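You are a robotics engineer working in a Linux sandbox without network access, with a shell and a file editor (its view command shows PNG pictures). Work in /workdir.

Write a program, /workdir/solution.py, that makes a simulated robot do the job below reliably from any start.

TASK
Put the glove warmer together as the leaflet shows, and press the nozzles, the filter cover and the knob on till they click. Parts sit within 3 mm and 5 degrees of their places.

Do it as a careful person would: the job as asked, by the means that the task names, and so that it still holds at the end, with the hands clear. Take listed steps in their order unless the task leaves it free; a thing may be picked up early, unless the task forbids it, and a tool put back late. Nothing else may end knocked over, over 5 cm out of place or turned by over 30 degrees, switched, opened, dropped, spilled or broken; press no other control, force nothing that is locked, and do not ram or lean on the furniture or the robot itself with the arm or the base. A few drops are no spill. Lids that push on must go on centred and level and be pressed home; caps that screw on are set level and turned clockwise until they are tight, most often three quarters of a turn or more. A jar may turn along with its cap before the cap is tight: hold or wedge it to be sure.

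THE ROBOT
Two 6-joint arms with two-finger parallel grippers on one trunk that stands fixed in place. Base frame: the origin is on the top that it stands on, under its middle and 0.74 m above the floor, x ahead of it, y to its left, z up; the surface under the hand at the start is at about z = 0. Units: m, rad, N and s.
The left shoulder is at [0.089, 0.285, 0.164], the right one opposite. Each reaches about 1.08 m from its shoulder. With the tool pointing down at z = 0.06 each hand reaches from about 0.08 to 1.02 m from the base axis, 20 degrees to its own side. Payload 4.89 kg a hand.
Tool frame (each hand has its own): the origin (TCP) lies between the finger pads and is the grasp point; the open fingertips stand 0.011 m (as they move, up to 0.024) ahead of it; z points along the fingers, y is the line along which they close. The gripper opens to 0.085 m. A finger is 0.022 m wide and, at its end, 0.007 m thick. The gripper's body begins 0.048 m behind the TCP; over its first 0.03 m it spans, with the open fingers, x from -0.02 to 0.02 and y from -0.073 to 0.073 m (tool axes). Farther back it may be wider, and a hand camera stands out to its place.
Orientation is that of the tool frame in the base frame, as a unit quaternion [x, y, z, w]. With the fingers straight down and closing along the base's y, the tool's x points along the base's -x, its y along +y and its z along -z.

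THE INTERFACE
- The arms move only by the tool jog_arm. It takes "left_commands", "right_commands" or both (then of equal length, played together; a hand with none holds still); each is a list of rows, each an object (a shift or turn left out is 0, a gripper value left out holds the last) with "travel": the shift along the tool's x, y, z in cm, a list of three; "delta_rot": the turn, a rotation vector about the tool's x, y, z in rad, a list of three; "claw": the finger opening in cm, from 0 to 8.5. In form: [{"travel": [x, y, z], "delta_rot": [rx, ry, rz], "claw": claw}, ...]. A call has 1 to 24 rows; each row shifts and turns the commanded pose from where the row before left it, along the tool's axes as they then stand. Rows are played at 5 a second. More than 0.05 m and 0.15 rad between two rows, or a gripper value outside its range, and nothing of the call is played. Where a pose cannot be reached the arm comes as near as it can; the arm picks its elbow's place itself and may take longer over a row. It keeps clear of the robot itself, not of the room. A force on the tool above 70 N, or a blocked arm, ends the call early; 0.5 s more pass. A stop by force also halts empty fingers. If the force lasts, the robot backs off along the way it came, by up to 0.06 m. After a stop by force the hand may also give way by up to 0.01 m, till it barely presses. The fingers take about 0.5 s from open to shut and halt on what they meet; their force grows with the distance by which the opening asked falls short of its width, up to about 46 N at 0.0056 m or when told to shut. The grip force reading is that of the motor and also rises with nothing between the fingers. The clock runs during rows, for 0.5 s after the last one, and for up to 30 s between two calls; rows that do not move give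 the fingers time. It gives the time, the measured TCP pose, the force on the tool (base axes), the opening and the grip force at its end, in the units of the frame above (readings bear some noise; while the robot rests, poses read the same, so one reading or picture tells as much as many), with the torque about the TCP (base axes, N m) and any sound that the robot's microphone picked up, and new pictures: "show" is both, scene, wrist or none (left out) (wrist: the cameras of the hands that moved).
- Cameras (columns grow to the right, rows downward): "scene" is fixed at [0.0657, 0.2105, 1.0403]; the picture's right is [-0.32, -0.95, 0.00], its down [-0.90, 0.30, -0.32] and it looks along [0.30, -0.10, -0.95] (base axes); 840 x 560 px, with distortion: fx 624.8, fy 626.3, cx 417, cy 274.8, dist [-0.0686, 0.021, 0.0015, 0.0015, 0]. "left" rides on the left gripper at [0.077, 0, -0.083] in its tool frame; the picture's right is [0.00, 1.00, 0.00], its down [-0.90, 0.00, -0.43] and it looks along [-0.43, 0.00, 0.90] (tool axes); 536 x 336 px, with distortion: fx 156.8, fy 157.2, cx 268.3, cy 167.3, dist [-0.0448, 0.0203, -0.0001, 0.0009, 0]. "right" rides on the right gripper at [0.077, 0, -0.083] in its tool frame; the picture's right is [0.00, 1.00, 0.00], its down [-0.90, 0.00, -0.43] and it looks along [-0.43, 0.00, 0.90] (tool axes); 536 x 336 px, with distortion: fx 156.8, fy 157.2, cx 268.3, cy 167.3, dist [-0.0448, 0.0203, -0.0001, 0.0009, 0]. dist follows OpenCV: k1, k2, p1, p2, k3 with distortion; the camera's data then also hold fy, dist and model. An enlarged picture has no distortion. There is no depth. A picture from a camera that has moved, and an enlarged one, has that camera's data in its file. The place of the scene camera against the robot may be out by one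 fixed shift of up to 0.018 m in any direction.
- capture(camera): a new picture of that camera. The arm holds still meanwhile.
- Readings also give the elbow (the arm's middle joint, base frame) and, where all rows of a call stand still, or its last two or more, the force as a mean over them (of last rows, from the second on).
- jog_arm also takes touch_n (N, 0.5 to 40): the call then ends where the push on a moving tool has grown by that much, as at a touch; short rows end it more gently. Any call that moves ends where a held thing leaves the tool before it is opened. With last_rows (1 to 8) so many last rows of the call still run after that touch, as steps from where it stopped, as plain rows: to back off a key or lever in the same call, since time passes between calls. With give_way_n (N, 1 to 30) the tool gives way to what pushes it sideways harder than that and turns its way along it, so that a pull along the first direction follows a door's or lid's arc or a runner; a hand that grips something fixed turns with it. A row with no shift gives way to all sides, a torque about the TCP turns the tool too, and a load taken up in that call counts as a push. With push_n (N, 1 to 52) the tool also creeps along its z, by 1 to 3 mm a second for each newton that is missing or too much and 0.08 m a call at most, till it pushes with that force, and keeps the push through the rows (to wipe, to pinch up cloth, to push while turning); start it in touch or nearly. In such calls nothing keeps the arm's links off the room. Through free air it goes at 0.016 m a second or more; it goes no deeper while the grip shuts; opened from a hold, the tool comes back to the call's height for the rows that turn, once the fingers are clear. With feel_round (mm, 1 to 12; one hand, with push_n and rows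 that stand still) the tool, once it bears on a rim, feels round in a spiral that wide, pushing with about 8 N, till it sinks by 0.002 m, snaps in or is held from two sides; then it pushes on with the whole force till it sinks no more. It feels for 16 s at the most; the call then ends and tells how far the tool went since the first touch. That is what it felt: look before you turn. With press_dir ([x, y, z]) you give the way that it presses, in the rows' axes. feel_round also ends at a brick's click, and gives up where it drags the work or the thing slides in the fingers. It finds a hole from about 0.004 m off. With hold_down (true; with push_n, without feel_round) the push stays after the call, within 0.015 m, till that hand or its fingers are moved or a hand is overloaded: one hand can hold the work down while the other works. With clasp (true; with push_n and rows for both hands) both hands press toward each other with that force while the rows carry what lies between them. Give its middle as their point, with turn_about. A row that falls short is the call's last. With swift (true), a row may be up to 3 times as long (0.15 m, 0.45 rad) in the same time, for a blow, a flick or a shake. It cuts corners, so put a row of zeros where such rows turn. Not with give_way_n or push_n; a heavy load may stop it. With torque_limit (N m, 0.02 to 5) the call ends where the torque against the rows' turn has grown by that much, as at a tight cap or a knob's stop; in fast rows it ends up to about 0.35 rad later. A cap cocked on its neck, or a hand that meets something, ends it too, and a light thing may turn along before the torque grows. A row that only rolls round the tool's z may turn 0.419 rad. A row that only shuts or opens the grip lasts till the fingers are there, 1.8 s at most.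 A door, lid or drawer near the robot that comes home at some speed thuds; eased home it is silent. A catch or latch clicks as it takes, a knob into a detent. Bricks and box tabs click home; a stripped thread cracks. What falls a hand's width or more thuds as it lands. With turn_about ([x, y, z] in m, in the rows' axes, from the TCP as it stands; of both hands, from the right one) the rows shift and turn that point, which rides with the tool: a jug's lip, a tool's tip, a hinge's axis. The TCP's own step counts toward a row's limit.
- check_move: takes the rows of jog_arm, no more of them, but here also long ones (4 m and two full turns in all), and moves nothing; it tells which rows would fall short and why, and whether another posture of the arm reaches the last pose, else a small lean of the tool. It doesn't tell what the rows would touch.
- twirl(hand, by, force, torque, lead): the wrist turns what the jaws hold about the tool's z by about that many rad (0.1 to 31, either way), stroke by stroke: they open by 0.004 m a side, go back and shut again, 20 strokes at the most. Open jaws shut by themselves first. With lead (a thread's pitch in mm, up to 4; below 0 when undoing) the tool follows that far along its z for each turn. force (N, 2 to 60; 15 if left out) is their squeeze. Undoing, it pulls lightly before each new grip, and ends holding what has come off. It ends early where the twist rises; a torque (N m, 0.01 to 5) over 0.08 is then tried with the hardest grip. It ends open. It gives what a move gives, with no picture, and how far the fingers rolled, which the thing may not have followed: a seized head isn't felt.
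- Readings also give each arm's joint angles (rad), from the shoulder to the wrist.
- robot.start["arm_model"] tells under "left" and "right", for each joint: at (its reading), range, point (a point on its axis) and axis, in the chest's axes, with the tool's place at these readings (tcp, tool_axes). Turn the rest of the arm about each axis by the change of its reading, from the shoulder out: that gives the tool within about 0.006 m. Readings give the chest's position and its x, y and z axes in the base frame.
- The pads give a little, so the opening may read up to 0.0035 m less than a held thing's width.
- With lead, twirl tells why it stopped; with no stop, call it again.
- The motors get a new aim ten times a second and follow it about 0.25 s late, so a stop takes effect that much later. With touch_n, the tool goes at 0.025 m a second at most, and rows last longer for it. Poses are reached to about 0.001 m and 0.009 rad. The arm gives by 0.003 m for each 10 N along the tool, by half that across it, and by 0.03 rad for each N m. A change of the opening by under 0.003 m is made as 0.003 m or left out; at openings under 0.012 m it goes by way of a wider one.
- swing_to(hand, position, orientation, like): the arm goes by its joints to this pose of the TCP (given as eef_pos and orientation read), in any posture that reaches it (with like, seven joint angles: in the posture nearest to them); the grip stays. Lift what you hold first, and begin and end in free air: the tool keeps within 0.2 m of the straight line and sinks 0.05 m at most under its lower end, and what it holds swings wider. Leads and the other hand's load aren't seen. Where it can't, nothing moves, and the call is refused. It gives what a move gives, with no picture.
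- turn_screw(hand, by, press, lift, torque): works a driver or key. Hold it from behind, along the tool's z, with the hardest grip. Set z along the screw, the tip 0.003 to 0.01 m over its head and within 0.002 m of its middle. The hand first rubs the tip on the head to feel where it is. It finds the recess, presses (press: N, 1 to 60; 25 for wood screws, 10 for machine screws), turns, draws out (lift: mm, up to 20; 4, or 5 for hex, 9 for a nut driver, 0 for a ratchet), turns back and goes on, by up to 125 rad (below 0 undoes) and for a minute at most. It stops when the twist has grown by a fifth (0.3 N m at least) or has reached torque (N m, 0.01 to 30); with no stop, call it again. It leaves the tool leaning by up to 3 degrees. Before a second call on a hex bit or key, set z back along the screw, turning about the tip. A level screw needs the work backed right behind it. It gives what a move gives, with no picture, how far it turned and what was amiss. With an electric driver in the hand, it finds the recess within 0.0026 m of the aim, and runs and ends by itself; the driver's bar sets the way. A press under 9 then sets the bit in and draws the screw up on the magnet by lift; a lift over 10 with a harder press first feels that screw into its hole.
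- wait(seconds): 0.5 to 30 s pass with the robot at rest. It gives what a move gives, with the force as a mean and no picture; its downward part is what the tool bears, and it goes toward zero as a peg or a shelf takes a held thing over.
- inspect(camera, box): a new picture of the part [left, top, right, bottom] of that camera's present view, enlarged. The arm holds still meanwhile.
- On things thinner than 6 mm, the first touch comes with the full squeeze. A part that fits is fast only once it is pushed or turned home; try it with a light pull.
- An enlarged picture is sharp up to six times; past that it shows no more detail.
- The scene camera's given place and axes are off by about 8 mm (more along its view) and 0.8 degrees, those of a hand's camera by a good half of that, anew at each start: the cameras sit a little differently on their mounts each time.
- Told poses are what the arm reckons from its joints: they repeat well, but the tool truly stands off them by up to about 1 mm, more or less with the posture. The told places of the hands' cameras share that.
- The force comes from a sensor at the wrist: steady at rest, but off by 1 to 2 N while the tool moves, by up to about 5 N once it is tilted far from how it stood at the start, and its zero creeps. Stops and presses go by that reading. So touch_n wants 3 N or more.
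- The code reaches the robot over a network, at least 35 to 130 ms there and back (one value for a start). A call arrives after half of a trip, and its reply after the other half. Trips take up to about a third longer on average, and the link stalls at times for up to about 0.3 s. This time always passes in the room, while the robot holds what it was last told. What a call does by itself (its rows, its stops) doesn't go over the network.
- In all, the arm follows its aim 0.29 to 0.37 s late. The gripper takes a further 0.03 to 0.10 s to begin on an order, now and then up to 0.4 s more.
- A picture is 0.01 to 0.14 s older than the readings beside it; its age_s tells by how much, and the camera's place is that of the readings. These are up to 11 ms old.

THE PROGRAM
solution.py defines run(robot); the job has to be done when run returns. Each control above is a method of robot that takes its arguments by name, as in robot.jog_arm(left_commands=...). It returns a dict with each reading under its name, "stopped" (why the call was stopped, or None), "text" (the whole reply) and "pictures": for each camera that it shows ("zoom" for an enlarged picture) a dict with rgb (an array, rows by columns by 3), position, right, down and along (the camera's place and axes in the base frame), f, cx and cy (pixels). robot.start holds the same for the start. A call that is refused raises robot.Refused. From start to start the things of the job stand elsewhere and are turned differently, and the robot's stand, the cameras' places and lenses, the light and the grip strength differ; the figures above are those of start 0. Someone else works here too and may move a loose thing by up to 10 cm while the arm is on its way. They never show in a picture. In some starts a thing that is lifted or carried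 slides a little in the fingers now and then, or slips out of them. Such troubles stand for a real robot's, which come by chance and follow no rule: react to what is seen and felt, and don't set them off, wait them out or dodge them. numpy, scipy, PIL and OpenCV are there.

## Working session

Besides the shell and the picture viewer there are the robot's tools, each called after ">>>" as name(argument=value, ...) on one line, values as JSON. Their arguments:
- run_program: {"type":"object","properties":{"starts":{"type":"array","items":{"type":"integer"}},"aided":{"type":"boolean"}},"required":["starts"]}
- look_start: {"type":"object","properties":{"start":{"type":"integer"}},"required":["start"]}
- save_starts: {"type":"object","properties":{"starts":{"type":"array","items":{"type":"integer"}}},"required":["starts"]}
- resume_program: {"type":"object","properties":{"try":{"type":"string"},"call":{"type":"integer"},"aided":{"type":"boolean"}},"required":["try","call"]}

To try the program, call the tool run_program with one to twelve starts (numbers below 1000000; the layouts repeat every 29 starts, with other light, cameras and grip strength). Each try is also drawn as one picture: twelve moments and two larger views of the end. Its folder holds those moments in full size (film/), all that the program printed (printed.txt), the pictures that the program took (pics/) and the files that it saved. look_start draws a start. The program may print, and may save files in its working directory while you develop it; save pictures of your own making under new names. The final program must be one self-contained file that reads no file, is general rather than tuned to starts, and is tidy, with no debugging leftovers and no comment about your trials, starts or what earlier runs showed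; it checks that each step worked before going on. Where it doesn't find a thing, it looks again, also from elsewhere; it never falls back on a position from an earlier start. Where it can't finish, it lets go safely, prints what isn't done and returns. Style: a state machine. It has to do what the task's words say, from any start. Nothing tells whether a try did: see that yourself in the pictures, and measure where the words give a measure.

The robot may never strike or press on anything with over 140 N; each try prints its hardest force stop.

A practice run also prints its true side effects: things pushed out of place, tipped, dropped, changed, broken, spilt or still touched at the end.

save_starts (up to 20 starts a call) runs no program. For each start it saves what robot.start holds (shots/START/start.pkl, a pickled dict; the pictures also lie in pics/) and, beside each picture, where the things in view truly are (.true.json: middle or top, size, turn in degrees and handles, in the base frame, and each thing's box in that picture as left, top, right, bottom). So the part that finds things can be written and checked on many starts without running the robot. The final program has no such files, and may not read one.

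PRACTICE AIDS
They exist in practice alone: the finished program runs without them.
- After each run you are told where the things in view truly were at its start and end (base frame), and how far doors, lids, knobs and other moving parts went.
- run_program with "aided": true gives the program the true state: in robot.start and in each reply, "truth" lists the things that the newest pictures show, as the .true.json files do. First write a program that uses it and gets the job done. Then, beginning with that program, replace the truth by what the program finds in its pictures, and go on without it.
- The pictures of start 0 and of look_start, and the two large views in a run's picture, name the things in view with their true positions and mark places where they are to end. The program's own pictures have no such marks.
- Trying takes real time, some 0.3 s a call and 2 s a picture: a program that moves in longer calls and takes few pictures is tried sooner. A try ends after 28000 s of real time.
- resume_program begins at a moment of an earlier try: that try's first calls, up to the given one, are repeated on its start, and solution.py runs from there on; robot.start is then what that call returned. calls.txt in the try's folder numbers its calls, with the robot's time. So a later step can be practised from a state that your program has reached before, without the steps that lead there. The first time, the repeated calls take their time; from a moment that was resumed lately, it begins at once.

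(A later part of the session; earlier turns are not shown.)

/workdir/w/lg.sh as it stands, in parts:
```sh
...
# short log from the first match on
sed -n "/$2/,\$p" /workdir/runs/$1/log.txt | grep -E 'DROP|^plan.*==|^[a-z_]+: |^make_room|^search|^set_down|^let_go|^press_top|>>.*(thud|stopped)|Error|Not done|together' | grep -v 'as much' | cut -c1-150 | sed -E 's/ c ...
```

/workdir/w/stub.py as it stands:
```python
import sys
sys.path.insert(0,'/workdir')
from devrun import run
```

```bash
cd /workdir && python3 - <<'EOF'
import re
n=0
for l in open('w/ev_new.txt'):
    bad='none' in l
    for m in re.finditer(r'tilt (\d+) \(true (-?[\d.]+) err (\d+)\)',l):
        n+=1
        if abs(float(m[1])-float(m[2]))>15 or int(m[3])>6: bad=True
    if bad: print(l.strip()[:150])
print(n)
EOF
sed -n '/DROP-DRAG \[0.342/,+6p' runs/038_start19/log.txt | cut -c1-140; grep -B12 "DROP-DRAG \[0.342" runs/038_start19/log.txt | grep -v "^    #" | cut -c1-140;  grep -B14 -A3 "^verify: the orange" runs/038_start15/log.txt | cut -c1-140
echo '{"0":1,"1":1,"2":1,"3":1,"97":3}' > w/drop.json; cp w/stub.py solution.py
```

```text
start3 2 207 timer knob z10 tilt 0 (true 180 err 3)
start3 3 229 timer knob z10 tilt 0 (true 180 err 1)
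start3 4 255 timer knob z10 tilt 0 (true 180 err 1)
start3 5 513 short tube z47 tilt 85 (true 58 err 10)
start3 6 523 short tube z35 tilt 76 (true 58 err 11)
start3 7 533 short tube z33 tilt 85 (true 58 err 13)
start3 8 551 short tube z34 tilt 97 (true 58 err 11)
start3 9 603 short tube z43 tilt 132 (true 58 err 11)
start3 10 745 none of ['orange nozzle']
start3 11 758 none of ['orange nozzle']
start3 12 772 none of ['orange nozzle']
start3 13 779 none of ['orange nozzle']
start3 14 794 none of ['orange nozzle']
start3 15 845 none of ['orange nozzle']
start3 16 858 orange nozzle z47 tilt 134 (true 90 err 35)
start3 17 870 orange nozzle z24 tilt 106 (true 90 err 6)
start15 2 206 timer knob z10 tilt 0 (true 84 err 6)
65
    DROP-DRAG [0.342 0.542 0.027] [-0.92  0.38 -0.03] [0.05 0.   0.  ]
make_room [329-334] t=613.3 cpu 0.8 
    #346 filter cover sup 0.42 sight 1.00 moved 0.1 0.8 0.0 tilt 0.0
    #346 filter cover sup 0.44 sight 1.00 moved -14.8 -8.0 -25.9 tilt 115.4
    #346 filter cover sup 0.37 sight 1.00 moved -15.1 -9.9 -23.7 tilt 48.6
    #346 filter cover sup 0.39 sight 0.72 moved -11.8 -24.7 -10.4 tilt 100.9
    #346 filter cover sup 0.45 sight 0.74 moved -19.9 -31.2 2.7 tilt 77.3
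grasp [301-307] t=557.2 cpu 0.2 gap 0.0559
set_down [312-313] t=572.1 cpu 0.0 off 0.0 0.2 -1.2 rot 0.1 0.4 0.1 F [ 2.6 -1.6  1.5] -> RELEASE
plan [318-317] t=576.2 cpu 3.7 
make_room [318-317] t=576.2 cpu 0.0 
search [318-328] t=592.3 cpu 2.0 
plan [329-328] t=592.3 cpu 3.6 
    DROP-DRAG [0.342 0.542 0.027] [-0.92  0.38 -0.03] [0.05 0.   0.  ]
plan [771-770] t=1251.1 cpu 5.5 == orange nozzle right cost 1.4 lean 90 pick -150 at [ 0.288 -0.167  0.02 ] ASIDE
    #774 base(1) sup 1.00 sight 0.04 moved 0.3 -1.7 yaw -97.88 | err 1.9 -1.3 yaw -97.0
    #776 orange nozzle sup 1.00 sight 1.00 moved -0.6 -0.2 0.7 tilt 87.6 | err -1.5 -1.0 1.9 tilt 90
    #776 orange nozzle sup 0.46 sight 1.00 moved 6.7 5.7 -0.5 tilt 70.1 | err 5.8 4.9 0.7 tilt 90
    STILL?
    #780 orange nozzle sup 1.00 sight 1.00 moved 0.6 0.1 -1.0 tilt 88.9 | err -0.9 -0.9 1.0 tilt 90
    #780 orange nozzle sup 0.44 sight 1.00 moved 5.2 3.0 -1.6 tilt 89.6 | err 3.7 1.9 0.4 tilt 90
grasp [777-782] t=1272.7 cpu 0.1 gap 0.038
    #786 orange nozzle sup 0.92 sight 0.68 moved -0.0 -0.5 -0.2 tilt 89.8 | err -1.7 0.1 1.9 tilt 93
set_down [787-788] t=1283.4 cpu 0.0 off 0.7 0.1 2.6 rot -0.2 -0.1 -0.4 F [ 1.1 -0.7  0.3] -> RELEASE
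    #792 orange nozzle sup 0.23 sight 1.00 moved 2.5 3.6 0.0 tilt 82.7 | err -6.5 -7.4 0.0 tilt 90
    #792 orange nozzle sup 0.24 sight 1.00 moved 7.8 1.3 -1.2 tilt 83.2 | err -1.2 -9.7 -1.2 tilt 90
    #795 orange nozzle sup 0.20 sight 1.00 moved 4.1 2.5 0.1 tilt 90.0 | err -4.9 -8.5 0.1 tilt 90
    #795 orange nozzle sup 0.16 sight 1.00 moved 3.0 2.8 -2.4 tilt 90.8 | err -6.0 -8.2 -2.4 tilt 90
verify: the orange nozzle isn't where it was put
recover [797-798] t=1294.4 cpu 0.0 
plan [799-798] t=1294.4 cpu 0.0 
    #809 orange nozzle sup 0.54 sight 1.00 moved 0.3 -3.4 0.0 tilt 0.0 | err -8.7 1.6 11.0 tilt 90
```

>>> run_program(starts=[19,7,11,24,26,28], aided=true)

```text
start 19: the program ran to its end; ended at 509 s after 330 calls; force stops 0; side effects: none; picture: runs/039_start19/film.png
truly, at the start (base frame, m): warmer base middle [0.285, 0.141, 0.04], turned -89.0 degrees; short tube middle [0.174, 0.386, 0.056], turned -96.0 degrees; long tube middle [0.371, 0.366, 0.083], turned -96.0 degrees; long tube middle [0.306, 0.372, 0.083], turned -96.0 degrees; short tube middle [0.24, 0.379, 0.056], turned -96.0 degrees; air filter middle [0.235, 0.494, 0.014], turned -122.0 degrees; drip tray middle [0.399, -0.084, 0.01], turned -89.0 degrees; nozzle middle [0.255, -0.09, 0.03], turned -75.0 degrees; nozzle middle [0.32, -0.122, 0.03], turned -94.0 degrees; nozzle middle [0.323, -0.061, 0.024], turned -94.0 degrees; filter cover middle [0.395, 0.495, 0.01], turned -103.0 degrees; timer knob middle [0.278, -0.206, 0.01], turned -72.0 degrees; leaflet middle [0.595, 0.073, 0.133], turned -93.0 degrees; leaflet middle [0.851, 0.15, 0.133], turned 90.0 degrees
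truly, at the end (base frame, m): warmer base middle [0.285, 0.141, 0.04], turned -89.0 degrees; short tube middle [0.174, 0.386, 0.056], turned -96.0 degrees; long tube middle [0.371, 0.366, 0.083], turned -96.0 degrees; long tube middle [0.306, 0.372, 0.083], turned -96.0 degrees; short tube middle [0.24, 0.379, 0.056], turned -96.0 degrees; drip tray middle [0.25, 0.131, 0.065], turned -89.0 degrees; nozzle middle [0.112, -0.096, 0.024], turned -77.0 degrees; nozzle middle [0.255, -0.09, 0.03], turned -75.0 degrees; nozzle middle [0.259, -0.144, 0.03], turned -93.0 degrees; nozzle middle [0.323, -0.061, 0.024], turned -94.0 degrees; filter cover middle [0.248, 0.24, 0.079], turned -152.0 degrees; timer knob middle [0.252, 0.032, 0.067], turned -67.0 degrees
carry: dropped on purpose
carry: dropped on purpose
carry: dropped on purpose
approach: the orange nozzle has been moved
carry: dropped on purpose
Not done: long tube, long tube, short tube, short tube, orange nozzle, orange nozzle, teal nozzle, teal nozzle.

start 7: the program ran to its end; ended at 569 s after 339 calls; force stops 0; side effects: none; picture: runs/039_start7/film.png
truly, at the start (base frame, m): warmer base middle [0.325, 0.162, 0.04], turned -91.0 degrees; short tube middle [0.21, 0.37, 0.056], turned -84.0 degrees; long tube middle [0.407, 0.39, 0.083], turned -84.0 degrees; long tube middle [0.342, 0.383, 0.083], turned -84.0 degrees; short tube middle [0.276, 0.376, 0.056], turned -84.0 degrees; air filter middle [0.244, 0.501, 0.014], turned -70.0 degrees; drip tray middle [0.409, -0.088, 0.01], turned -90.0 degrees; nozzle middle [0.22, -0.169, 0.024], turned -127.0 degrees; nozzle middle [0.233, -0.091, 0.03], turned -108.0 degrees; nozzle middle [0.326, -0.193, 0.03], turned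 -90.0 degrees; nozzle middle [0.305, -0.045, 0.024], turned -74.0 degrees; filter cover middle [0.352, 0.475, 0.01], turned -88.0 degrees; timer knob middle [0.392, -0.237, 0.01], turned -58.0 degrees; leaflet middle [0.59, 0.168, 0.133], turned -97.0 degrees; leaflet middle [0.851, 0.15, 0.133], turned 90.0 degrees; tube holder middle [0.309, 0.38, 0.011], turned -84.0 degrees
truly, at the end (base frame, m): warmer base middle [0.325, 0.162, 0.04], turned -91.0 degrees; short tube middle [0.21, 0.37, 0.056], turned -84.0 degrees; long tube middle [0.407, 0.39, 0.083], turned -84.0 degrees; long tube middle [0.342, 0.383, 0.083], turned -84.0 degrees; short tube middle [0.276, 0.376, 0.056], turned -84.0 degrees; drip tray middle [0.289, 0.153, 0.065], turned -91.0 degrees; nozzle middle [0.22, -0.169, 0.024], turned -127.0 degrees; nozzle middle [0.233, -0.091, 0.03], turned -108.0 degrees; nozzle middle [0.326, -0.193, 0.03], turned -90.0 degrees; nozzle middle [0.305, -0.045, 0.024], turned -74.0 degrees; filter cover middle [0.29, 0.262, 0.079], turned -124.0 degrees; timer knob middle [0.289, 0.054, 0.067], turned 127.0 degrees; leaflet middle [0.59, 0.168, 0.133], turned -97.0 degrees
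carry: dropped on purpose
carry: dropped on purpose
carry: dropped on purpose
carry: dropped on purpose
Not done: long tube, long tube, short tube, short tube, orange nozzle, orange nozzle, teal nozzle, teal nozzle.

start 11: the program ran to its end; ended at 656 s after 384 calls; force stops 0; side effects: none; picture: runs/039_start11/film.png
truly, at the start (base frame, m): warmer base middle [0.276, 0.123, 0.04], turned -88.0 degrees; short tube middle [0.259, 0.359, 0.056], turned -83.0 degrees; long tube middle [0.455, 0.384, 0.083], turned -83.0 degrees; long tube middle [0.39, 0.376, 0.083], turned -83.0 degrees; short tube middle [0.325, 0.367, 0.056], turned -83.0 degrees; air filter middle [0.298, 0.483, 0.014], turned -58.0 degrees; drip tray middle [0.43, -0.075, 0.01], turned -95.0 degrees; nozzle middle [0.234, -0.161, 0.024], turned -85.0 degrees; nozzle middle [0.153, 0.04, 0.03], turned -95.0 degrees; nozzle middle [0.238, -0.073, 0.03], turned -102.0 degrees; nozzle middle [0.41, 0.064, 0.024], turned -70.0 degrees; filter cover middle [0.423, 0.498, 0.01], turned -122.0 degrees; timer knob middle [0.41, -0.197, 0.01], turned -93.0 degrees; leaflet middle [0.599, 0.046, 0.133], turned -96.0 degrees; tube holder middle [0.357, 0.372, 0.011], turned -83.0 degrees; leaflet middle [0.851, 0.15, 0.133], turned 90.0 degrees
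truly, at the end (base frame, m): warmer base middle [0.276, 0.123, 0.04], turned -88.0 degrees; short tube middle [0.259, 0.359, 0.056], turned -83.0 degrees; long tube middle [0.46, 0.541, 0.077], turned -63.0 degrees; long tube middle [0.39, 0.376, 0.083], turned -83.0 degrees; short tube middle [0.325, 0.367, 0.056], turned -83.0 degrees; air filter middle [0.237, 0.221, 0.069], turned -151.0 degrees; drip tray middle [0.239, 0.114, 0.065], turned -88.0 degrees; nozzle middle [0.234, -0.161, 0.024], turned -85.0 degrees; nozzle middle [0.153, 0.04, 0.03], turned -95.0 degrees; nozzle middle [0.238, -0.073, 0.03], turned -102.0 degrees; nozzle middle [0.41, 0.064, 0.024], turned -70.0 degrees; filter cover middle [0.236, 0.221, 0.079], turned -179.0 degrees; timer knob middle [0.244, 0.013, 0.067], turned -118.0 degrees
carry: dropped on purpose
carry: dropped on purpose
carry: dropped on purpose
carry: dropped on purpose
Not done: long tube, long tube, short tube, short tube, orange nozzle, orange nozzle, teal nozzle, teal nozzle.

start 24: the program ran to its end; ended at 780 s after 528 calls; force stops 0; side effects: none; picture: runs/039_start24/film.png
truly, at the start (base frame, m): warmer base middle [0.24, 0.144, 0.04], turned -79.0 degrees; short tube middle [0.207, 0.38, 0.056], turned -91.0 degrees; long tube middle [0.405, 0.377, 0.083], turned -91.0 degrees; long tube middle [0.339, 0.378, 0.083], turned -91.0 degrees; short tube middle [0.273, 0.379, 0.056], turned -91.0 degrees; air filter middle [0.235, 0.527, 0.014], turned -113.0 degrees; drip tray middle [0.415, -0.024, 0.01], turned -72.0 degrees; nozzle middle [0.28, -0.152, 0.024], turned -95.0 degrees; nozzle middle [0.137, -0.056, 0.03], turned -75.0 degrees; nozzle middle [0.208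, -0.077, 0.03], turned -125.0 degrees; nozzle middle [0.305, -0.083, 0.024], turned -81.0 degrees; filter cover middle [0.366, 0.527, 0.01], turned -81.0 degrees; timer knob middle [0.394, -0.148, 0.01], turned -98.0 degrees; leaflet middle [0.59, 0.109, 0.133], turned -88.0 degrees; tube holder middle [0.306, 0.378, 0.011], turned -91.0 degrees
truly, at the end (base frame, m): warmer base middle [0.24, 0.144, 0.04], turned -79.0 degrees; short tube middle [0.207, 0.38, 0.056], turned -91.0 degrees; long tube middle [0.405, 0.377, 0.083], turned -91.0 degrees; long tube middle [0.339, 0.378, 0.083], turned -91.0 degrees; short tube middle [0.273, 0.379, 0.056], turned -91.0 degrees; air filter middle [0.187, 0.235, 0.069], turned 99.0 degrees; drip tray middle [0.206, 0.13, 0.065], turned -79.0 degrees; nozzle middle [0.28, -0.152, 0.024], turned -95.0 degrees; nozzle middle [0.137, -0.056, 0.03], turned -75.0 degrees; nozzle middle [0.208, -0.077, 0.03], turned -125.0 degrees; nozzle middle [0.305, -0.083, 0.024], turned -81.0 degrees; filter cover middle [0.186, 0.236, 0.079], turned -139.0 degrees; timer knob middle [0.226, 0.032, 0.067], turned 13.0 degrees
insert: the timer knob doesn't go in
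insert: the timer knob doesn't go in
insert: the timer knob doesn't go in
verify: the timer knob isn't where it was put
carry: dropped on purpose
Not done: long tube, long tube, short tube, short tube, orange nozzle, orange nozzle, teal nozzle, teal nozzle.

start 26: the program ran to its end; ended at 833 s after 542 calls; force stops 0; side effects: none; picture: runs/039_start26/film.png
truly, at the start (base frame, m): warmer base middle [0.275, 0.158, 0.04], turned -83.0 degrees; short tube middle [0.221, 0.392, 0.056], turned -93.0 degrees; long tube middle [0.419, 0.384, 0.083], turned -93.0 degrees; long tube middle [0.353, 0.387, 0.083], turned -93.0 degrees; short tube middle [0.287, 0.389, 0.056], turned -93.0 degrees; air filter middle [0.253, 0.518, 0.014], turned -110.0 degrees; drip tray middle [0.425, -0.075, 0.01], turned -61.0 degrees; nozzle middle [0.25, -0.082, 0.03], turned -114.0 degrees; nozzle middle [0.325, -0.164, 0.03], turned -63.0 degrees; nozzle middle [0.342, -0.099, 0.024], turned -81.0 degrees; filter cover middle [0.379, 0.506, 0.01], turned -84.0 degrees; timer knob middle [0.412, -0.18, 0.01], turned -58.0 degrees; leaflet middle [0.597, 0.228, 0.133], turned -92.0 degrees; leaflet middle [0.851, 0.15, 0.133], turned 90.0 degrees; tube holder middle [0.32, 0.388, 0.011], turned -93.0 degrees
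truly, at the end (base frame, m): warmer base middle [0.342, 0.135, 0.04], turned -83.0 degrees; short tube middle [0.221, 0.392, 0.056], turned -93.0 degrees; long tube middle [0.419, 0.384, 0.083], turned -93.0 degrees; long tube middle [0.353, 0.387, 0.083], turned -93.0 degrees; short tube middle [0.287, 0.389, 0.056], turned -93.0 degrees; drip tray middle [0.307, 0.122, 0.065], turned -83.0 degrees; nozzle middle [0.25, -0.082, 0.03], turned -114.0 degrees; nozzle middle [0.325, -0.164, 0.03], turned -63.0 degrees; nozzle middle [0.342, -0.099, 0.024], turned -81.0 degrees; filter cover middle [0.294, 0.229, 0.079], turned -136.0 degrees; timer knob middle [0.32, 0.023, 0.067], turned 14.0 degrees; leaflet middle [0.597, 0.228, 0.133], turned -92.0 degrees
insert: the timer knob doesn't go in
insert: the timer knob doesn't go in
insert: the timer knob doesn't go in
insert: the timer knob doesn't go in
carry: dropped on purpose
Not done: long tube, long tube, short tube, short tube, orange nozzle, orange nozzle, teal nozzle, teal nozzle.

start 28: the program ran to its end; ended at 620 s after 370 calls; force stops 0; side effects: none; picture: runs/039_start28/film.png
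truly, at the start (base frame, m): warmer base middle [0.285, 0.156, 0.04], turned -93.0 degrees; short tube middle [0.178, 0.371, 0.056], turned -84.0 degrees; long tube middle [0.375, 0.393, 0.083], turned -84.0 degrees; long tube middle [0.309, 0.385, 0.083], turned -84.0 degrees; short tube middle [0.244, 0.378, 0.056], turned -84.0 degrees; air filter middle [0.256, 0.512, 0.014], turned -76.0 degrees; drip tray middle [0.405, -0.086, 0.01], turned -81.0 degrees; nozzle middle [0.246, -0.058, 0.03], turned -100.0 degrees; nozzle middle [0.321, -0.131, 0.03], turned -100.0 degrees; nozzle middle [0.332, -0.058, 0.024], turned -81.0 degrees; filter cover middle [0.463, 0.47, 0.01], turned -98.0 degrees; timer knob middle [0.405, -0.174, 0.01], turned -99.0 degrees; leaflet middle [0.581, 0.137, 0.133], turned -84.0 degrees; tube holder middle [0.277, 0.382, 0.011], turned -84.0 degrees
truly, at the end (base frame, m): warmer base middle [0.285, 0.156, 0.04], turned -93.0 degrees; short tube middle [0.178, 0.371, 0.056], turned -84.0 degrees; long tube middle [0.375, 0.393, 0.083], turned -84.0 degrees; long tube middle [0.309, 0.385, 0.083], turned -84.0 degrees; short tube middle [0.244, 0.378, 0.056], turned -84.0 degrees; air filter middle [0.255, 0.257, 0.069], turned -173.0 degrees; drip tray middle [0.247, 0.151, 0.065], turned -93.0 degrees; nozzle middle [0.165, -0.049, 0.024], turned -60.0 degrees; nozzle middle [0.246, -0.058, 0.03], turned -100.0 degrees; nozzle middle [0.321, -0.131, 0.03], turned -100.0 degrees; nozzle middle [0.419, -0.181, 0.024], turned -101.0 degrees; filter cover middle [0.254, 0.258, 0.079], turned -126.0 degrees; timer knob middle [0.244, 0.05, 0.067], turned -98.0 degrees
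carry: dropped on purpose
carry: dropped on purpose
carry: dropped on purpose
carry: dropped on purpose
Not done: long tube, long tube, short tube, short tube, orange nozzle, orange nozzle, teal nozzle, teal nozzle.
```

```bash
cd /workdir && cp w/solution_v34.py solution.py; for f in runs/039_*/log.txt; do echo $f; grep "DROP\|^[a-z_]*: \|ASIDE\|Not done\|The glove\|Error" $f | grep -v "dropped on purpose" | sed 's/^plan.*==/==/' | cut -c1-110; done
```

```text
runs/039_start11/log.txt
    DROP air filter at [0.302 0.463 0.124]
    DROP filter cover at [0.425 0.499 0.153]
    DROP timer knob at [ 0.377 -0.145  0.124]
== timer knob right cost 2.6 lean -50 pick -140 at [ 0.349 -0.172  0.02 ] ASIDE
== long tube left cost 3.7 lean 0 pick -170 at [0.455 0.384 0.006] ASIDE
    DROP drip tray at [ 0.375 -0.038  0.13 ]
Not done: long tube, long tube, short tube, short tube, orange nozzle, orange nozzle, teal nozzle, teal nozzle
runs/039_start19/log.txt
    DROP air filter at [0.241 0.492 0.146]
    DROP filter cover at [0.396 0.494 0.145]
    DROP timer knob at [ 0.29  -0.158  0.115]
approach: the orange nozzle has been moved
    DROP drip tray at [ 0.399 -0.04   0.128]
Not done: long tube, long tube, short tube, short tube, orange nozzle, orange nozzle, teal nozzle, teal nozzle
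runs/039_start24/log.txt
    DROP air filter at [0.266 0.48  0.134]
    DROP filter cover at [0.369 0.502 0.14 ]
    DROP timer knob at [ 0.371 -0.098  0.118]
grasp: the timer knob isn't between the open fingers
insert: the timer knob doesn't go in
insert: the timer knob doesn't go in
insert: the timer knob doesn't go in
insert: the timer knob doesn't go in
verify: the timer knob isn't where it was put
== timer knob left cost 2.4 lean 90 pick 147 at [0.436 0.093 0.014] ASIDE
== timer knob left cost 6.5 lean 60 pick -125 at [0.548 0.548 0.016] ASIDE
    DROP drip tray at [ 0.386 -0.006  0.135]
Not done: long tube, long tube, short tube, short tube, orange nozzle, orange nozzle, teal nozzle, teal nozzle
runs/039_start26/log.txt
calibrate: the views of the base don't agree
    DROP air filter at [0.273 0.485 0.129]
    DROP filter cover at [0.381 0.508 0.153]
    DROP timer knob at [ 0.4   -0.116  0.108]
== drip tray left cost 4.8 lean 30 pick 119 at [ 0.424 -0.074  0.   ] ASIDE
insert: the timer knob doesn't go in
insert: the timer knob doesn't go in
insert: the timer knob doesn't go in
insert: the timer knob doesn't go in
== timer knob left cost 2.6 lean -50 pick 140 at [ 0.461 -0.1    0.02 ] ASIDE
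    DROP drip tray at [ 0.321 -0.268  0.11 ]
Not done: long tube, long tube, short tube, short tube, orange nozzle, orange nozzle, teal nozzle, teal nozzle
runs/039_start28/log.txt
    DROP air filter at [0.299 0.489 0.133]
    DROP filter cover at [0.465 0.441 0.154]
    DROP timer knob at [ 0.374 -0.119  0.124]
== timer knob right cost 2.7 lean -60 pick 150 at [ 0.395 -0.176  0.02 ] ASIDE
    DROP drip tray at [ 0.369 -0.034  0.126]
== teal nozzle right cost 3.9 lean 0 pick -150 at [ 0.333 -0.057  0.   ] ASIDE
Not done: long tube, long tube, short tube, short tube, orange nozzle, orange nozzle, teal nozzle, teal nozzle
runs/039_start7/log.txt
    DROP air filter at [0.255 0.48  0.138]
    DROP filter cover at [0.395 0.486 0.161]
    DROP timer knob at [ 0.394 -0.18   0.108]
== timer knob left cost 2.7 lean -50 pick 150 at [ 0.395 -0.186  0.02 ] ASIDE
    DROP drip tray at [ 0.391 -0.026  0.127]
Not done: long tube, long tube, short tube, short tube, orange nozzle, orange nozzle, teal nozzle, teal nozzle
```

```bash
cd /workdir && ls && cat build.sh && wc -l src/*.py main.py solution.py && ls runs | tail -20
```

```text
__pycache__
aided.py
an1.py
an10.py
an11.py
an12.py
an13.py
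an2.py
an3.py
an4.py
an5.py
an6.py
an7.py
an8.py
an9.py
ba.py
build.sh
col1.py
dev.py
devrun.py
dv.py
ed.py
kin.py
main.py
mont.py
mv.py
pics
pr.sh
r1.py
runs
shots
sn.py
solution.py
src
start0
sv.py
t1.py
t2.py
t3.py
t4.py
t5.py
t6.py
th.py
tr.py
tr2.py
vd.py
w
#!/bin/bash
cd /workdir; cat src/p[0-9]*.py > main.py
   259 src/p1_model.py
   275 src/p2_plan.py
    91 src/p3_motion.py
   392 src/p4_vision.py
   236 src/p5_eyes.py
   236 src/p6_choose.py
   561 src/p7_job.py
  2050 main.py
  1986 solution.py
  6086 total
035_start128
035_start129
035_start130
035_start131
035_start132
035_start133
035_start134
035_start135
036_start131
037_start131
038_start15
038_start19
038_start22
038_start3
039_start11
039_start19
039_start24
039_start26
039_start28
039_start7
```

```bash
cd /workdir && cp -r src w/src_bak8; rm -f w/drop.json; ./build.sh; cat src/p1_model.py src/p2_plan.py
```

```text
"""Assembles the glove warmer in the leaflet's order, guided by the hand cameras and the wrist force.

The state machine is `Job`, at the end of the file:

    WAKE > SURVEY > CALIBRATE > TAKE_STOCK > PLAN ... INSPECT > FINISH > DONE
    for each part:  PLAN > APPROACH > GRASP > CARRY > ALIGN > INSERT > PRESS > RELEASE > VERIFY > PLAN

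A part that hasn't clicked gets PRESS_TOP; one that needs another grip goes by way of SET_DOWN. A state whose
check fails leads to RECOVER and back to PLAN, which may choose SEARCH, MAKE_ROOM, DIVERT or LET_GO.
"""
from collections import Counter, namedtuple
from dataclasses import dataclass, field
from enum import Enum, auto

import cv2
import numpy as np
from scipy.ndimage import gaussian_filter1d
from scipy.sparse.csgraph import dijkstra
from scipy.spatial.transform import Rotation

# ---------------------------------------------------------------------------------------------
# Geometry
# ---------------------------------------------------------------------------------------------
EX, EY, EZ = np.eye(3)


def vec(*values):
    return np.array(values, float)


def norm(v):
    return np.linalg.norm(v, axis=-1)


def unit(v):
    return v / np.maximum(norm(v), 1e-12)[..., None]


def turn(rotvec):
    return Rotation.from_rotvec(rotvec).as_matrix()


def rotvec_of(matrix):
    return Rotation.from_matrix(matrix).as_rotvec()


def heading_of(v):
    return np.arctan2(v[1], v[0])


def wrap(angle):
    return (angle + np.pi) % (2 * np.pi) - np.pi


def pose(position=(0, 0, 0), rotation=np.eye(3)):
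    matrix = np.eye(4)
    matrix[:3, :3], matrix[:3, 3] = rotation, position
    return matrix


def flat_pose(x, y, z=0.0, heading=0.0):
    return pose((x, y, z), turn(heading * EZ))


def inverse(frame):
    return pose(-frame[:3, :3].T @ frame[:3, 3], frame[:3, :3].T)


def shifted(frame, by):
    return pose(frame[:3, 3] + by, frame[:3, :3])


def gap_between(a, b):
    """The distance and the angle between two frames."""
    return norm((b - a)[:3, 3]), norm(rotvec_of(a[:3, :3].T @ b[:3, :3]))


def blend(a, b, share):
    return pose((a + share * (b - a))[:3, 3], a[:3, :3] @ turn(share * rotvec_of(a[:3, :3].T @ b[:3, :3])))


def apply(frame, points):
    return points @ frame[:3, :3].T + frame[:3, 3]


def swing_between(a, b):
    """The smallest rotation that takes the direction a to the direction b."""
    axis = np.cross(a, b)
    return turn(unit(axis) * np.arctan2(norm(axis), a @ b))


def tool_axes(heading, lean=0.0):
    """Tool pointing down with its camera toward `heading`, the fingers leaning that way by `lean`."""
    side = vec(np.cos(heading), np.sin(heading), 0)
    x, z = np.cos(lean) * side + np.sin(lean) * EZ, np.sin(lean) * side - np.cos(lean) * EZ
    return np.column_stack([x, np.cross(z, x), z])


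def circle(count):
    angles = np.arange(count) * 2 * np.pi / count
    return np.column_stack([np.cos(angles), np.sin(angles), np.zeros(count)])


# ---------------------------------------------------------------------------------------------
# The product: sizes in m. A part's frame lies in the middle of its foot, with z along its axis.
# The base's frame lies under its middle, with x along the row of sockets toward the timer.
# ---------------------------------------------------------------------------------------------
BASE_HALF = (0.150, 0.076)
DECK = 0.055
SOCKETS = [(x, 0.041) for x in (-0.111, -0.037, 0.037, 0.111)]
SOCKET_COLOURS = ("teal", "orange", "orange", "teal")
SOCKET_OUTER, SOCKET_TOP = 0.0215, 0.079
WELL, WELL_OUTER, WELL_TOP = (-0.0995, -0.0355), 0.028, 0.067
SHAFT, SHAFT_RADIUS, SHAFT_TOP = (0.108, -0.036), 0.003, 0.068
FRAME, FRAME_HALF, FRAME_TOP = (0.008, -0.037), (0.054, 0.029), 0.060
TRAY_HALF, TRAY_CORNER = (0.050, 0.025), 0.005
NECK, NECK_RADIUS, BORE = 0.014, 0.0126, 0.0102
COVER_RINGS, COVER_RING_WIDTH = (0.005, 0.011, 0.017, 0.023), 0.0024
CUP_FLOOR, CUP_TOP, CUP_RADIUS = 0.006, 0.022, 0.023  # the tube holder

# reach: how far above the part's foot the lowest corner of a fingertip lies in the usual grip.
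Kind = namedtuple("Kind", "name colour radius height reach")
FILTER = Kind("air filter", "yellow", 0.023, 0.028, 0.015)
COVER = Kind("filter cover", "white", 0.028, 0.020, 0.004)
KNOB = Kind("timer knob", "red", 0.016, 0.020, 0.004)
TRAY = Kind("drip tray", "blue", 0.025, 0.020, 0.008)
LONG_TUBE = Kind("long tube", "white", 0.0159, 0.154, 0.112)
SHORT_TUBE = Kind("short tube", "white", 0.0159, 0.099, 0.057)
ORANGE_NOZZLE = Kind("orange nozzle", "orange", 0.019, 0.060, 0.010)
TEAL_NOZZLE = Kind("teal nozzle", "teal", 0.019, 0.048, 0.006)
TUBES = (LONG_TUBE, SHORT_TUBE)
NOZZLES = (ORANGE_NOZZLE, TEAL_NOZZLE)
# The upper ends of the round parts, as (radius, depth under the top).
DOME = ((0.019, 0.020), (0.0132, 0.0054), (0.007, 0.0013), (0.001, 0))
CROWNS = {FILTER: ((0.0228, 0),), COVER: ((0.028, 0.0013), (0.0274, 0)), KNOB: ((0.0158, 0.0016), (0.0151, 0)),
          ORANGE_NOZZLE: DOME, TEAL_NOZZLE: DOME}

# Heights of the part's foot. seat: when it is home; mouth: where it begins to enter;
# proud: the most that it stands over its seat once it has entered.
Step = namedtuple("Step", "kind spot seat mouth proud clicks")
STEPS = (
    Step(FILTER, WELL, DECK, WELL_TOP, 0.005, False),
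    Step(COVER, WELL, WELL_TOP + 0.002, DECK + FILTER.height, 0.006, True),
    Step(KNOB, SHAFT, DECK + 0.002, SHAFT_TOP, 0.005, True),
    Step(TRAY, FRAME, DECK, FRAME_TOP, 0.0025, False),
    *(Step(LONG_TUBE, SOCKETS[i], DECK, SOCKET_TOP, 0.006, False) for i in (2, 1)),
    *(Step(SHORT_TUBE, SOCKETS[i], DECK, SOCKET_TOP, 0.006, False) for i in (3, 0)),
    *(Step(nozzle, SOCKETS[i], DECK + tube.height - NECK, DECK + tube.height, 0.0115, True)
      for nozzle, tube, sockets in zip(NOZZLES, TUBES, ((1, 2), (0, 3))) for i in sockets),
)

LEAFLET_HALF_WIDTH, LEAFLET_HEIGHT, LEAFLET_LEAN = 0.21, 0.265, np.radians(28)

# ---------------------------------------------------------------------------------------------
# The robot. The right arm is the mirror image of the left one.
# ---------------------------------------------------------------------------------------------
HANDS = ("left", "right")
OTHER = {"left": "right", "right": "left"}
MIRROR = {"left": vec(1, 1, 1), "right": vec(1, -1, 1)}
SHOULDER = vec(0.06, 0.42, 0.164)
UPPER_ARM, FOREARM, WRIST_OFFSET, WRIST_LINK, HAND_LENGTH = 0.425, 0.392, 0.134, 0.1, 0.242
SHOULDER_BULGE = 0.082  # radius of the housing at the root of the upper arm
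JOINT_LOW = vec(-2.9, -0.85, 0.25, -1.1, 0.35, -3.0)
JOINT_HIGH = vec(2.9, 1.9, 2.66, 4.7, 2.79, 3.0)
FULL_OPENING, PAD_HALF_WIDTH = 0.085, 0.011
CAMERA_IN_TOOL = pose((0.0771, 0, -0.0832), vec((0, -0.9034, -0.4288), (1, 0, 0), (0, -0.4288, 0.9034)))


def forward(hand, joints):
    """Tool poses and the arm's key points for joint angles of shape (n, 6)."""
    q = np.atleast_2d(joints).T[..., None]
    out = np.cos(q[0]) * EX - np.sin(q[0]) * EY
    across = np.cross(EZ, out)

    def link(angle):
        return np.sin(angle) * out + np.cos(angle) * EZ

    pitch = q[1] + q[2] - q[3] + np.pi / 2
    elbow = SHOULDER + UPPER_ARM * link(q[1])
    wrist = elbow + FOREARM * link(q[1] + q[2])
    centre = wrist - WRIST_OFFSET * across + WRIST_LINK * link(pitch)
    z = np.sin(q[4]) * link(pitch + np.pi / 2) - np.cos(q[4]) * across
    x = np.sin(q[5]) * np.cross(z, link(pitch)) - np.cos(q[5]) * link(pitch)
    m = MIRROR[hand]
    tools = np.tile(np.eye(4), (len(z), 1, 1))
    tools[:, :3] = np.stack([x * m, np.cross(z * m, x * m), z * m, (centre + HAND_LENGTH * z) * m], -1)
    return tools, (across * m, elbow * m, wrist * m, centre * m)


def backward(hand, tools):
    """Joint angles (n, 6) for tool poses, and which of them lie within the joints' ranges."""
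    tools = np.asarray(tools).reshape(-1, 4, 4)
    x, z, tcp = (tools[:, :3, column] * MIRROR[hand] for column in (0, 2, 3))
    centre = tcp - HAND_LENGTH * z - SHOULDER
    radius = norm(centre[:, :2])
    swing = np.arctan2(centre[:, 1], centre[:, 0]) + np.arcsin(np.minimum(WRIST_OFFSET / radius, 1))
    out = np.cos(swing)[:, None] * EX + np.sin(swing)[:, None] * EY
    pitch = np.arctan2((z * out).sum(1), z[:, 2]) % (2 * np.pi) - np.pi / 2
    link = np.sin(pitch)[:, None] * out + np.cos(pitch)[:, None] * EZ
    wrist = centre - WRIST_LINK * link
    far, high = (wrist * out).sum(1), wrist[:, 2]
    bend = (far ** 2 + high ** 2 - UPPER_ARM ** 2 - FOREARM ** 2) / (2 * UPPER_ARM * FOREARM)
    elbow = np.arccos(np.clip(bend, -1, 1))
    lift = np.arctan2(far, high) - np.arctan2(FOREARM * np.sin(elbow), UPPER_ARM + FOREARM * np.cos(elbow))
    joints = np.column_stack([
        -swing, lift, elbow, lift + elbow + np.pi / 2 - pitch,
        np.arccos(np.clip(-(z * np.cross(EZ, out)).sum(1), -1, 1)),
        np.arctan2((x * np.cross(z, link)).sum(1), -(x * link).sum(1))])
    return joints, (radius > WRIST_OFFSET + 0.02) & ((joints > JOINT_LOW) & (joints < JOINT_HIGH)).all(1)


def fingertip(opening):
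    """How far the fingertips stand ahead of the TCP."""
    return np.sqrt(0.0575 ** 2 - (opening / 2 - 0.0055) ** 2) - 0.033


PAD_BALLS = 12


def hand_balls(opening):
    """Balls (x, y, z, radius) that fill the hand, in the tool frame; those of the pads come first."""
    half, tip = opening / 2, fingertip(opening)
    balls = [(x * wide, side * (half + radius), tip - back, radius)
             for wide, back, radius in ((0.0075, 0.0035, 0.0035), (0.004, 0.015, 0.0075), (0.004, 0.029, 0.0075))
             for x in (-1, 1) for side in (-1, 1)]
    for side in (-1, 1):
        balls += [(0, side * (half + 0.016), tip - 0.049, 0.016), (0, side * 0.018, -0.069, 0.021),
                  (0, side * (0.043 + 0.15 * opening), -0.058, 0.018),
                  (0, side * (0.040 + 0.15 * opening), -0.078, 0.016)]
    balls += [(0, 0, z, 0.040) for z in (-0.118, -0.15, -0.18, -0.21)]
    balls += [(-0.044, 0, -0.092, 0.017), (-0.044, 0, -0.11, 0.017), (0.081, 0, -0.094, 0.024)]
    return np.array(balls)


def part_balls(kind):
    """Balls that fill a part, in its own frame."""
    if kind is TRAY:
        return np.array([(x, y, 0.01, 0.012) for x in np.linspace(-0.04, 0.04, 5) for y in (-0.015, 0.015)])
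    if kind.height < 2 * kind.radius:
        r = kind.height / 2
        return np.array([(x, y, r, r) for x, y, _ in circle(8) * (kind.radius - r)])
    count = int(kind.height / kind.radius) + 1
    return np.array([(0, 0, z, kind.radius) for z in np.linspace(kind.radius, kind.height - kind.radius, count)])


def arm_rods(hand, joints):
    """The arm's links as rods (start, end, radius), from the foot to the wrist."""
    tools, (across, elbow, wrist, centre) = forward(hand, joints)
    shoulder = np.broadcast_to(SHOULDER * MIRROR[hand], across.shape)
    z = tools[:, :3, 2]
    return tools, [
        (shoulder - 0.12 * EZ, shoulder + 0.02 * EZ, 0.068),
        (shoulder - 0.038 * across, shoulder - 0.158 * across, 0.061),
        (shoulder - 0.138 * across, elbow - 0.138 * across, 0.05),
        (elbow - 0.01 * across, elbow - 0.15 * across, 0.058),
        (elbow - 0.007 * across, wrist - 0.007 * across, 0.042),
        (wrist + 0.013 * across, wrist - WRIST_OFFSET * across, 0.042),
        (wrist - WRIST_OFFSET * across, centre, 0.042),
        (centre - 0.025 * z, centre + 0.03 * z, 0.042)]


# ---------------------------------------------------------------------------------------------
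# What stands in the room, and how much room an arm has in it
# ---------------------------------------------------------------------------------------------
# A box with the half sizes `half` about `frame`, or a cylinder along its z if `round`.
Solid = namedtuple("Solid", "frame half round margin")
Grip = namedtuple("Grip", "opening load", defaults=(None,))  # load: balls of a held part, tool frame
MAST = Solid(flat_pose(-0.015, 0, 0.56), vec(0.035, 0.035, 0.44), True, 0.03)
MAST_BAR = Solid(flat_pose(-0.024, 0, 0.1), vec(0.096, 0.027, 0.012), False, 0.006)
MAST_FOOT = Solid(flat_pose(-0.012, 0, 0.045), vec(0.055, 0.055, 0.045), True, 0.005)
FIXTURES = [MAST, MAST_BAR, MAST_FOOT]
ARM_FEET = [Solid(pose(SHOULDER * MIRROR[hand] * (1, 1, 0)), vec(0.075, 0.075, 0.1), True, 0) for hand in HANDS]
SELF_MARGIN, ARMS_MARGIN = 0.022, 0.04


@dataclass(eq=False)
class Part:
    kind: Kind
    frame: np.ndarray
    step: Step = None  # the step whose place it has taken
    clicked: bool = False

    @property
    def foot(self):
        return self.frame[:3, 3]

    @property
    def axis(self):
        return self.frame[:3, 2]

    @property
    def middle(self):
        return self.foot + self.axis * self.kind.height / 2

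    @property
    def upright(self):
        return self.axis[2] > 0.9

    def solid(self):
        half = TRAY_HALF if self.kind is TRAY else (self.kind.radius, self.kind.radius)
        return Solid(pose(self.middle, self.frame[:3, :3]), vec(*half, self.kind.height / 2),
                     self.kind is not TRAY, 0.003)


def resting(kind, tilt, level=0.0):
    """The frame of a part that rests on a level with its middle over the origin, tilted toward x."""
    axes = turn(tilt * EY)
    height = level + kind.height / 2 * abs(np.cos(tilt)) + kind.radius * np.sin(tilt)
    return pose(height * EZ - kind.height / 2 * axes[:, 2], axes)


def end_for_end(kind):
    """The change of a part's frame that turns it over where it is."""
    return pose(kind.height * EZ, turn(np.pi * EX))


def block(frame, spot, half, bottom, top, is_round=False, margin=0.001):
    return Solid(frame @ flat_pose(*spot, (bottom + top) / 2), vec(*half, (top - bottom) / 2), is_round, margin)


@dataclass
class World:
    base: np.ndarray = None
    leaflet: np.ndarray = None  # the middle of the sheet's lower edge, with y pointing behind the sheet
    cups: list = field(default_factory=list)  # the places of the tube holder's cups
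    parts: list = field(default_factory=list)
    lost: list = field(default_factory=list)  # where missing parts were last seen at rest

    def place_of(self, step):
        return self.base @ flat_pose(*step.spot, step.seat)

    def part_at(self, step):
        return next((part for part in self.parts if part.step is step), None)

    def loose(self, kind=None):
        return [part for part in self.parts if not part.step and kind in (None, part.kind)]

    def missing(self):
        """The kinds of the parts whose whereabouts aren't known, once for each part."""
        kinds = [step.kind for step in STEPS]
        for part in self.parts:
            kinds.remove(part.kind)
        return kinds

    def has_room(self, part):
        """Whether a part could rest there: not in the table or inside anything, and not in the air."""
        low = part.middle[2] - part.kind.height / 2 * abs(part.axis[2])
        propped = low < 0.04 or distance_to_solid(self.body_solid(), part.middle) < 0.05
        return propped and low > part.kind.radius * norm(part.axis[:2]) - 0.009 and all(
            distance_to_solid(solid, part.middle) > 0.002 for solid in self.solids())

    def add(self, part):
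        self.parts.append(part)
        self.lost = [other for other in self.lost if other.kind in self.missing()]
        if part.kind in TUBES and part.upright:
            self.cups.append(part.foot[:2])

    def move_base(self, base):
        """Puts the base, and the parts that sit on it, in a new place."""
        for part in self.parts:
            if part.step:
                part.frame = base @ inverse(self.base) @ part.frame
        self.base = base

    def part_solids(self, without=()):
        return [part.solid() for part in self.parts if part not in without]

    def body_solid(self):
        return block(self.base, (0, 0), BASE_HALF, 0, DECK)

    def socket_solids(self):
        return [block(self.base, spot, (SOCKET_OUTER,) * 2, DECK, SOCKET_TOP, True) for spot in SOCKETS]

    def leaflet_solid(self):
        sheet, length = self.leaflet @ pose(rotation=turn(-LEAFLET_LEAN * EX)), LEAFLET_HEIGHT / np.cos(LEAFLET_LEAN)
        return block(sheet, (0, 0.08), (LEAFLET_HALF_WIDTH, 0.08), 0, length, margin=0.006)

    def solids(self, without=()):
        found = FIXTURES + self.part_solids(without)
        found += [block(flat_pose(*cup), (0, 0), (0.036, 0.036), 0, CUP_FLOOR) for cup in self.cups]
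        found += [block(flat_pose(*cup), (0, 0), (CUP_RADIUS,) * 2, 0, CUP_TOP, True) for cup in self.cups]
        if self.base is not None:
            found += [self.body_solid(), block(self.base, FRAME, FRAME_HALF, DECK, FRAME_TOP),
                      block(self.base, WELL, (WELL_OUTER,) * 2, DECK, WELL_TOP, True),
                      block(self.base, SHAFT, (SHAFT_RADIUS,) * 2, DECK, SHAFT_TOP, True), *self.socket_solids()]
        if self.leaflet is not None:
            found.append(self.leaflet_solid())
        return found

    def obstacles(self, without=()):
        """All that an arm has to keep clear of: a lost part may still be about where it was."""
        return self.solids(without) + [part.solid()._replace(margin=0.014) for part in self.lost]


def arm_solids(hand, joints):
    """Cylinders that cover an arm up to its wrist."""
    return [Solid(pose((start[0] + end[0]) / 2, swing_between(EZ, unit(end[0] - start[0]))),
                  vec(radius, radius, norm(end[0] - start[0]) / 2 + radius / 2), True, 0.012)
            for start, end, radius in arm_rods(hand, joints)[1]]


def distance_to_solid(solid, points):
    local = np.abs((points - solid.frame[:3, 3]) @ solid.frame[:3, :3])
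    if solid.round:
        beyond = np.stack([norm(local[..., :2]), local[..., 2]], -1) - solid.half[1:]
    else:
        beyond = local - solid.half
    return norm(np.maximum(beyond, 0)) + np.minimum(beyond.max(-1), 0) - solid.margin


def distance_to_rod(rod, points):
    start, end, radius = rod
    along, offset = (end - start)[:, None], points - start[:, None]
    share = np.clip((offset * along).sum(-1) / (along ** 2).sum(-1), 0, 1)
    return norm(offset - share[..., None] * along) - radius


def placed_balls(tools, balls):
    return balls[:, :3] @ tools[:, :3, :3].transpose(0, 2, 1) + tools[:, None, :3, 3], balls[:, 3]


def grip_balls(grip):
    return hand_balls(grip.opening) if grip.load is None else np.vstack([hand_balls(grip.opening), grip.load])


def lowest_point(tool, grip):
    centres, radii = placed_balls(tool[None], grip_balls(grip))
    return (centres[0, :, 2] - radii).min()


def rod_balls(rods):
    counts = [int(norm(end[0] - start[0]) / (0.6 * radius)) + 2 for start, end, radius in rods]
    centres = [np.linspace(start, end, n, axis=1) for (start, end, _), n in zip(rods, counts)]
    return np.concatenate(centres, 1), np.repeat([rod[2] for rod in rods], counts)


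class Space:
    """The room as one arm finds it, with the other arm at rest."""

    def __init__(self, hand, solids, other_joints=None, floor=0.0):
        """Things that aren't among the solids may reach up to `floor`."""
        self.hand, self.solids, self.floor, self.other_rods = hand, solids, floor, []
        if other_joints is not None:
            tools, self.other_rods = arm_rods(OTHER[hand], other_joints)
            tcp, z = tools[:, :3, 3], tools[:, :3, 2]
            self.other_rods.append((tcp - 0.04 * z, tcp - 0.12 * z, 0.09))

    def clearance(self, joints, grip, bulge=SHOULDER_BULGE):
        """The least free distance at each posture."""
        tools, rods = arm_rods(self.hand, joints)
        hand, hand_radii = placed_balls(tools, grip_balls(grip))
        links, link_radii = rod_balls(rods[1:])
        wrist, wrist_radii = rod_balls(rods[6:])
        points, radii = np.concatenate([hand, links], 1), np.r_[hand_radii, link_radii]
        is_pad = np.arange(len(radii)) < PAD_BALLS
        free = points[..., 2] - 0.001
        for solid in self.solids:
            free = np.minimum(free, distance_to_solid(solid, points))
        for rod in self.other_rods:
            free = np.minimum(free, distance_to_rod(rod, points) - ARMS_MARGIN)
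        free = (free - radii - 0.003 * ~is_pad).min(1)
        for solid in self.solids[len(FIXTURES):]:
            free = np.minimum(free, distance_to_solid(solid, rods[2][0]) - bulge)
        wide_berth = hand_radii + 0.01 * is_pad[:len(hand_radii)] + SELF_MARGIN
        for rod in rods[:3] + rods[4:5]:
            free = np.minimum(free, (distance_to_rod(rod, hand) - wide_berth).min(1))
        free = np.minimum(free, (distance_to_rod(rods[2], wrist) - wrist_radii).min(1) - SELF_MARGIN)
        return np.minimum(free, (hand[..., 2] - hand_radii).min(1) - self.floor)

    def room_at(self, tools, grip):
        """Joint angles and clearance for tool poses; the clearance is -1 where they are out of reach."""
        joints, valid = backward(self.hand, tools)
        free = np.full(len(joints), -1.0)
        if valid.any():
            free[valid] = self.clearance(joints[valid], grip)
        return joints, free

    def route(self, start, goal, grip):
        """The postures that lead from `start` to `goal` by a short, clear way, or None."""
        ends = np.array([start, goal])
        at_ends = self.clearance(ends, grip)
        # The shoulder's housing has only one way to go, so at the last it may pass closer than the rest.
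        for wanted, count, closer in ((0.015, 40, 0), (0.012, 160, 0), (0.005, 240, 0.006)):
            def clear(postures):
                from_ends = np.abs(postures[:, None] - ends).max(2)
                needed = np.minimum(wanted, (at_ends - 0.002 + 2 * wanted * from_ends).min(1))
                return self.clearance(postures, grip, SHOULDER_BULGE - closer) > needed

            stops = self._stops(ends, count)
            nodes = np.vstack([ends, stops[clear(stops)]])
            tcp = forward(self.hand, nodes)[0][:, :3, 3]
            costs = norm(tcp[:, None] - tcp) + 0.15 * norm(nodes[:, None] - nodes) + 0.02
            passed = set()
            for _ in range(500):
                before, path = dijkstra(costs, indices=1, return_predecessors=True)[1], [0]
                while before[path[-1]] >= 0:
                    path.append(before[path[-1]])
                if path[-1] != 1:
                    break
                for leg in (leg for leg in zip(path, path[1:]) if leg not in passed):
                    if not clear(interpolate(self.hand, nodes[list(leg)], 0.012, 0.06)).all():
                        costs[leg] = costs[leg[::-1]] = 0
                        break
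                    passed.add(leg)
                else:
                    return nodes[path]
        return None

    def _stops(self, ends, count):
        """Postures to pass through: above both ends, and scattered over the way between them."""
        tools = forward(self.hand, ends)[0]
        outward = unit((tools[:, :3, 3] - SHOULDER * MIRROR[self.hand]) * vec(1, 1, 0))
        offsets = (0.025, 0), (0.05, 0), (0.09, 0), (0.14, 0), (0.2, 0), (0.28, 0), (0.1, 0.06), (0.2, 0.1)
        stops = [shifted(tool, rise * EZ + out * away) for tool, away in zip(tools, outward) for rise, out in offsets]
        rng = np.random.default_rng(count)
        for shares in rng.uniform(size=(count, 2, 1)):
            tool, turned = forward(self.hand, ends[0] + shares * (ends[1] - ends[0]))[0]
            place = tool[:3, 3] + rng.uniform(0, 0.25) * (rng.uniform(-0.5, 0.5, 3) + EZ)
            stops.append(pose(place, tool_axes(heading_of(turned[:3, 0]), rng.uniform(-0.1, 0.5))))
        joints, valid = backward(self.hand, stops)
        return joints[valid]


def interpolate(hand, corners, stride, twist):
    """Postures along straight lines in joint space, no more than about `stride` m and `twist` rad apart."""
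    way = [corners[:1]]
    for start, end in zip(corners[:-1], corners[1:]):
        tools = forward(hand, np.linspace(start, end, 9))[0]
        length = 8 * norm(np.diff(tools[:, :3, 3], axis=0)).max()
        angle = 8 * norm(rotvec_of(tools[:-1, :3, :3].transpose(0, 2, 1) @ tools[1:, :3, :3])).max()
        count = max(length / stride, angle / twist, np.abs(end - start).max() / (1.5 * twist))
        if count > 1e-3:
            way.append(np.linspace(start, end, int(count) + 2)[1:])
    return np.concatenate(way)
```

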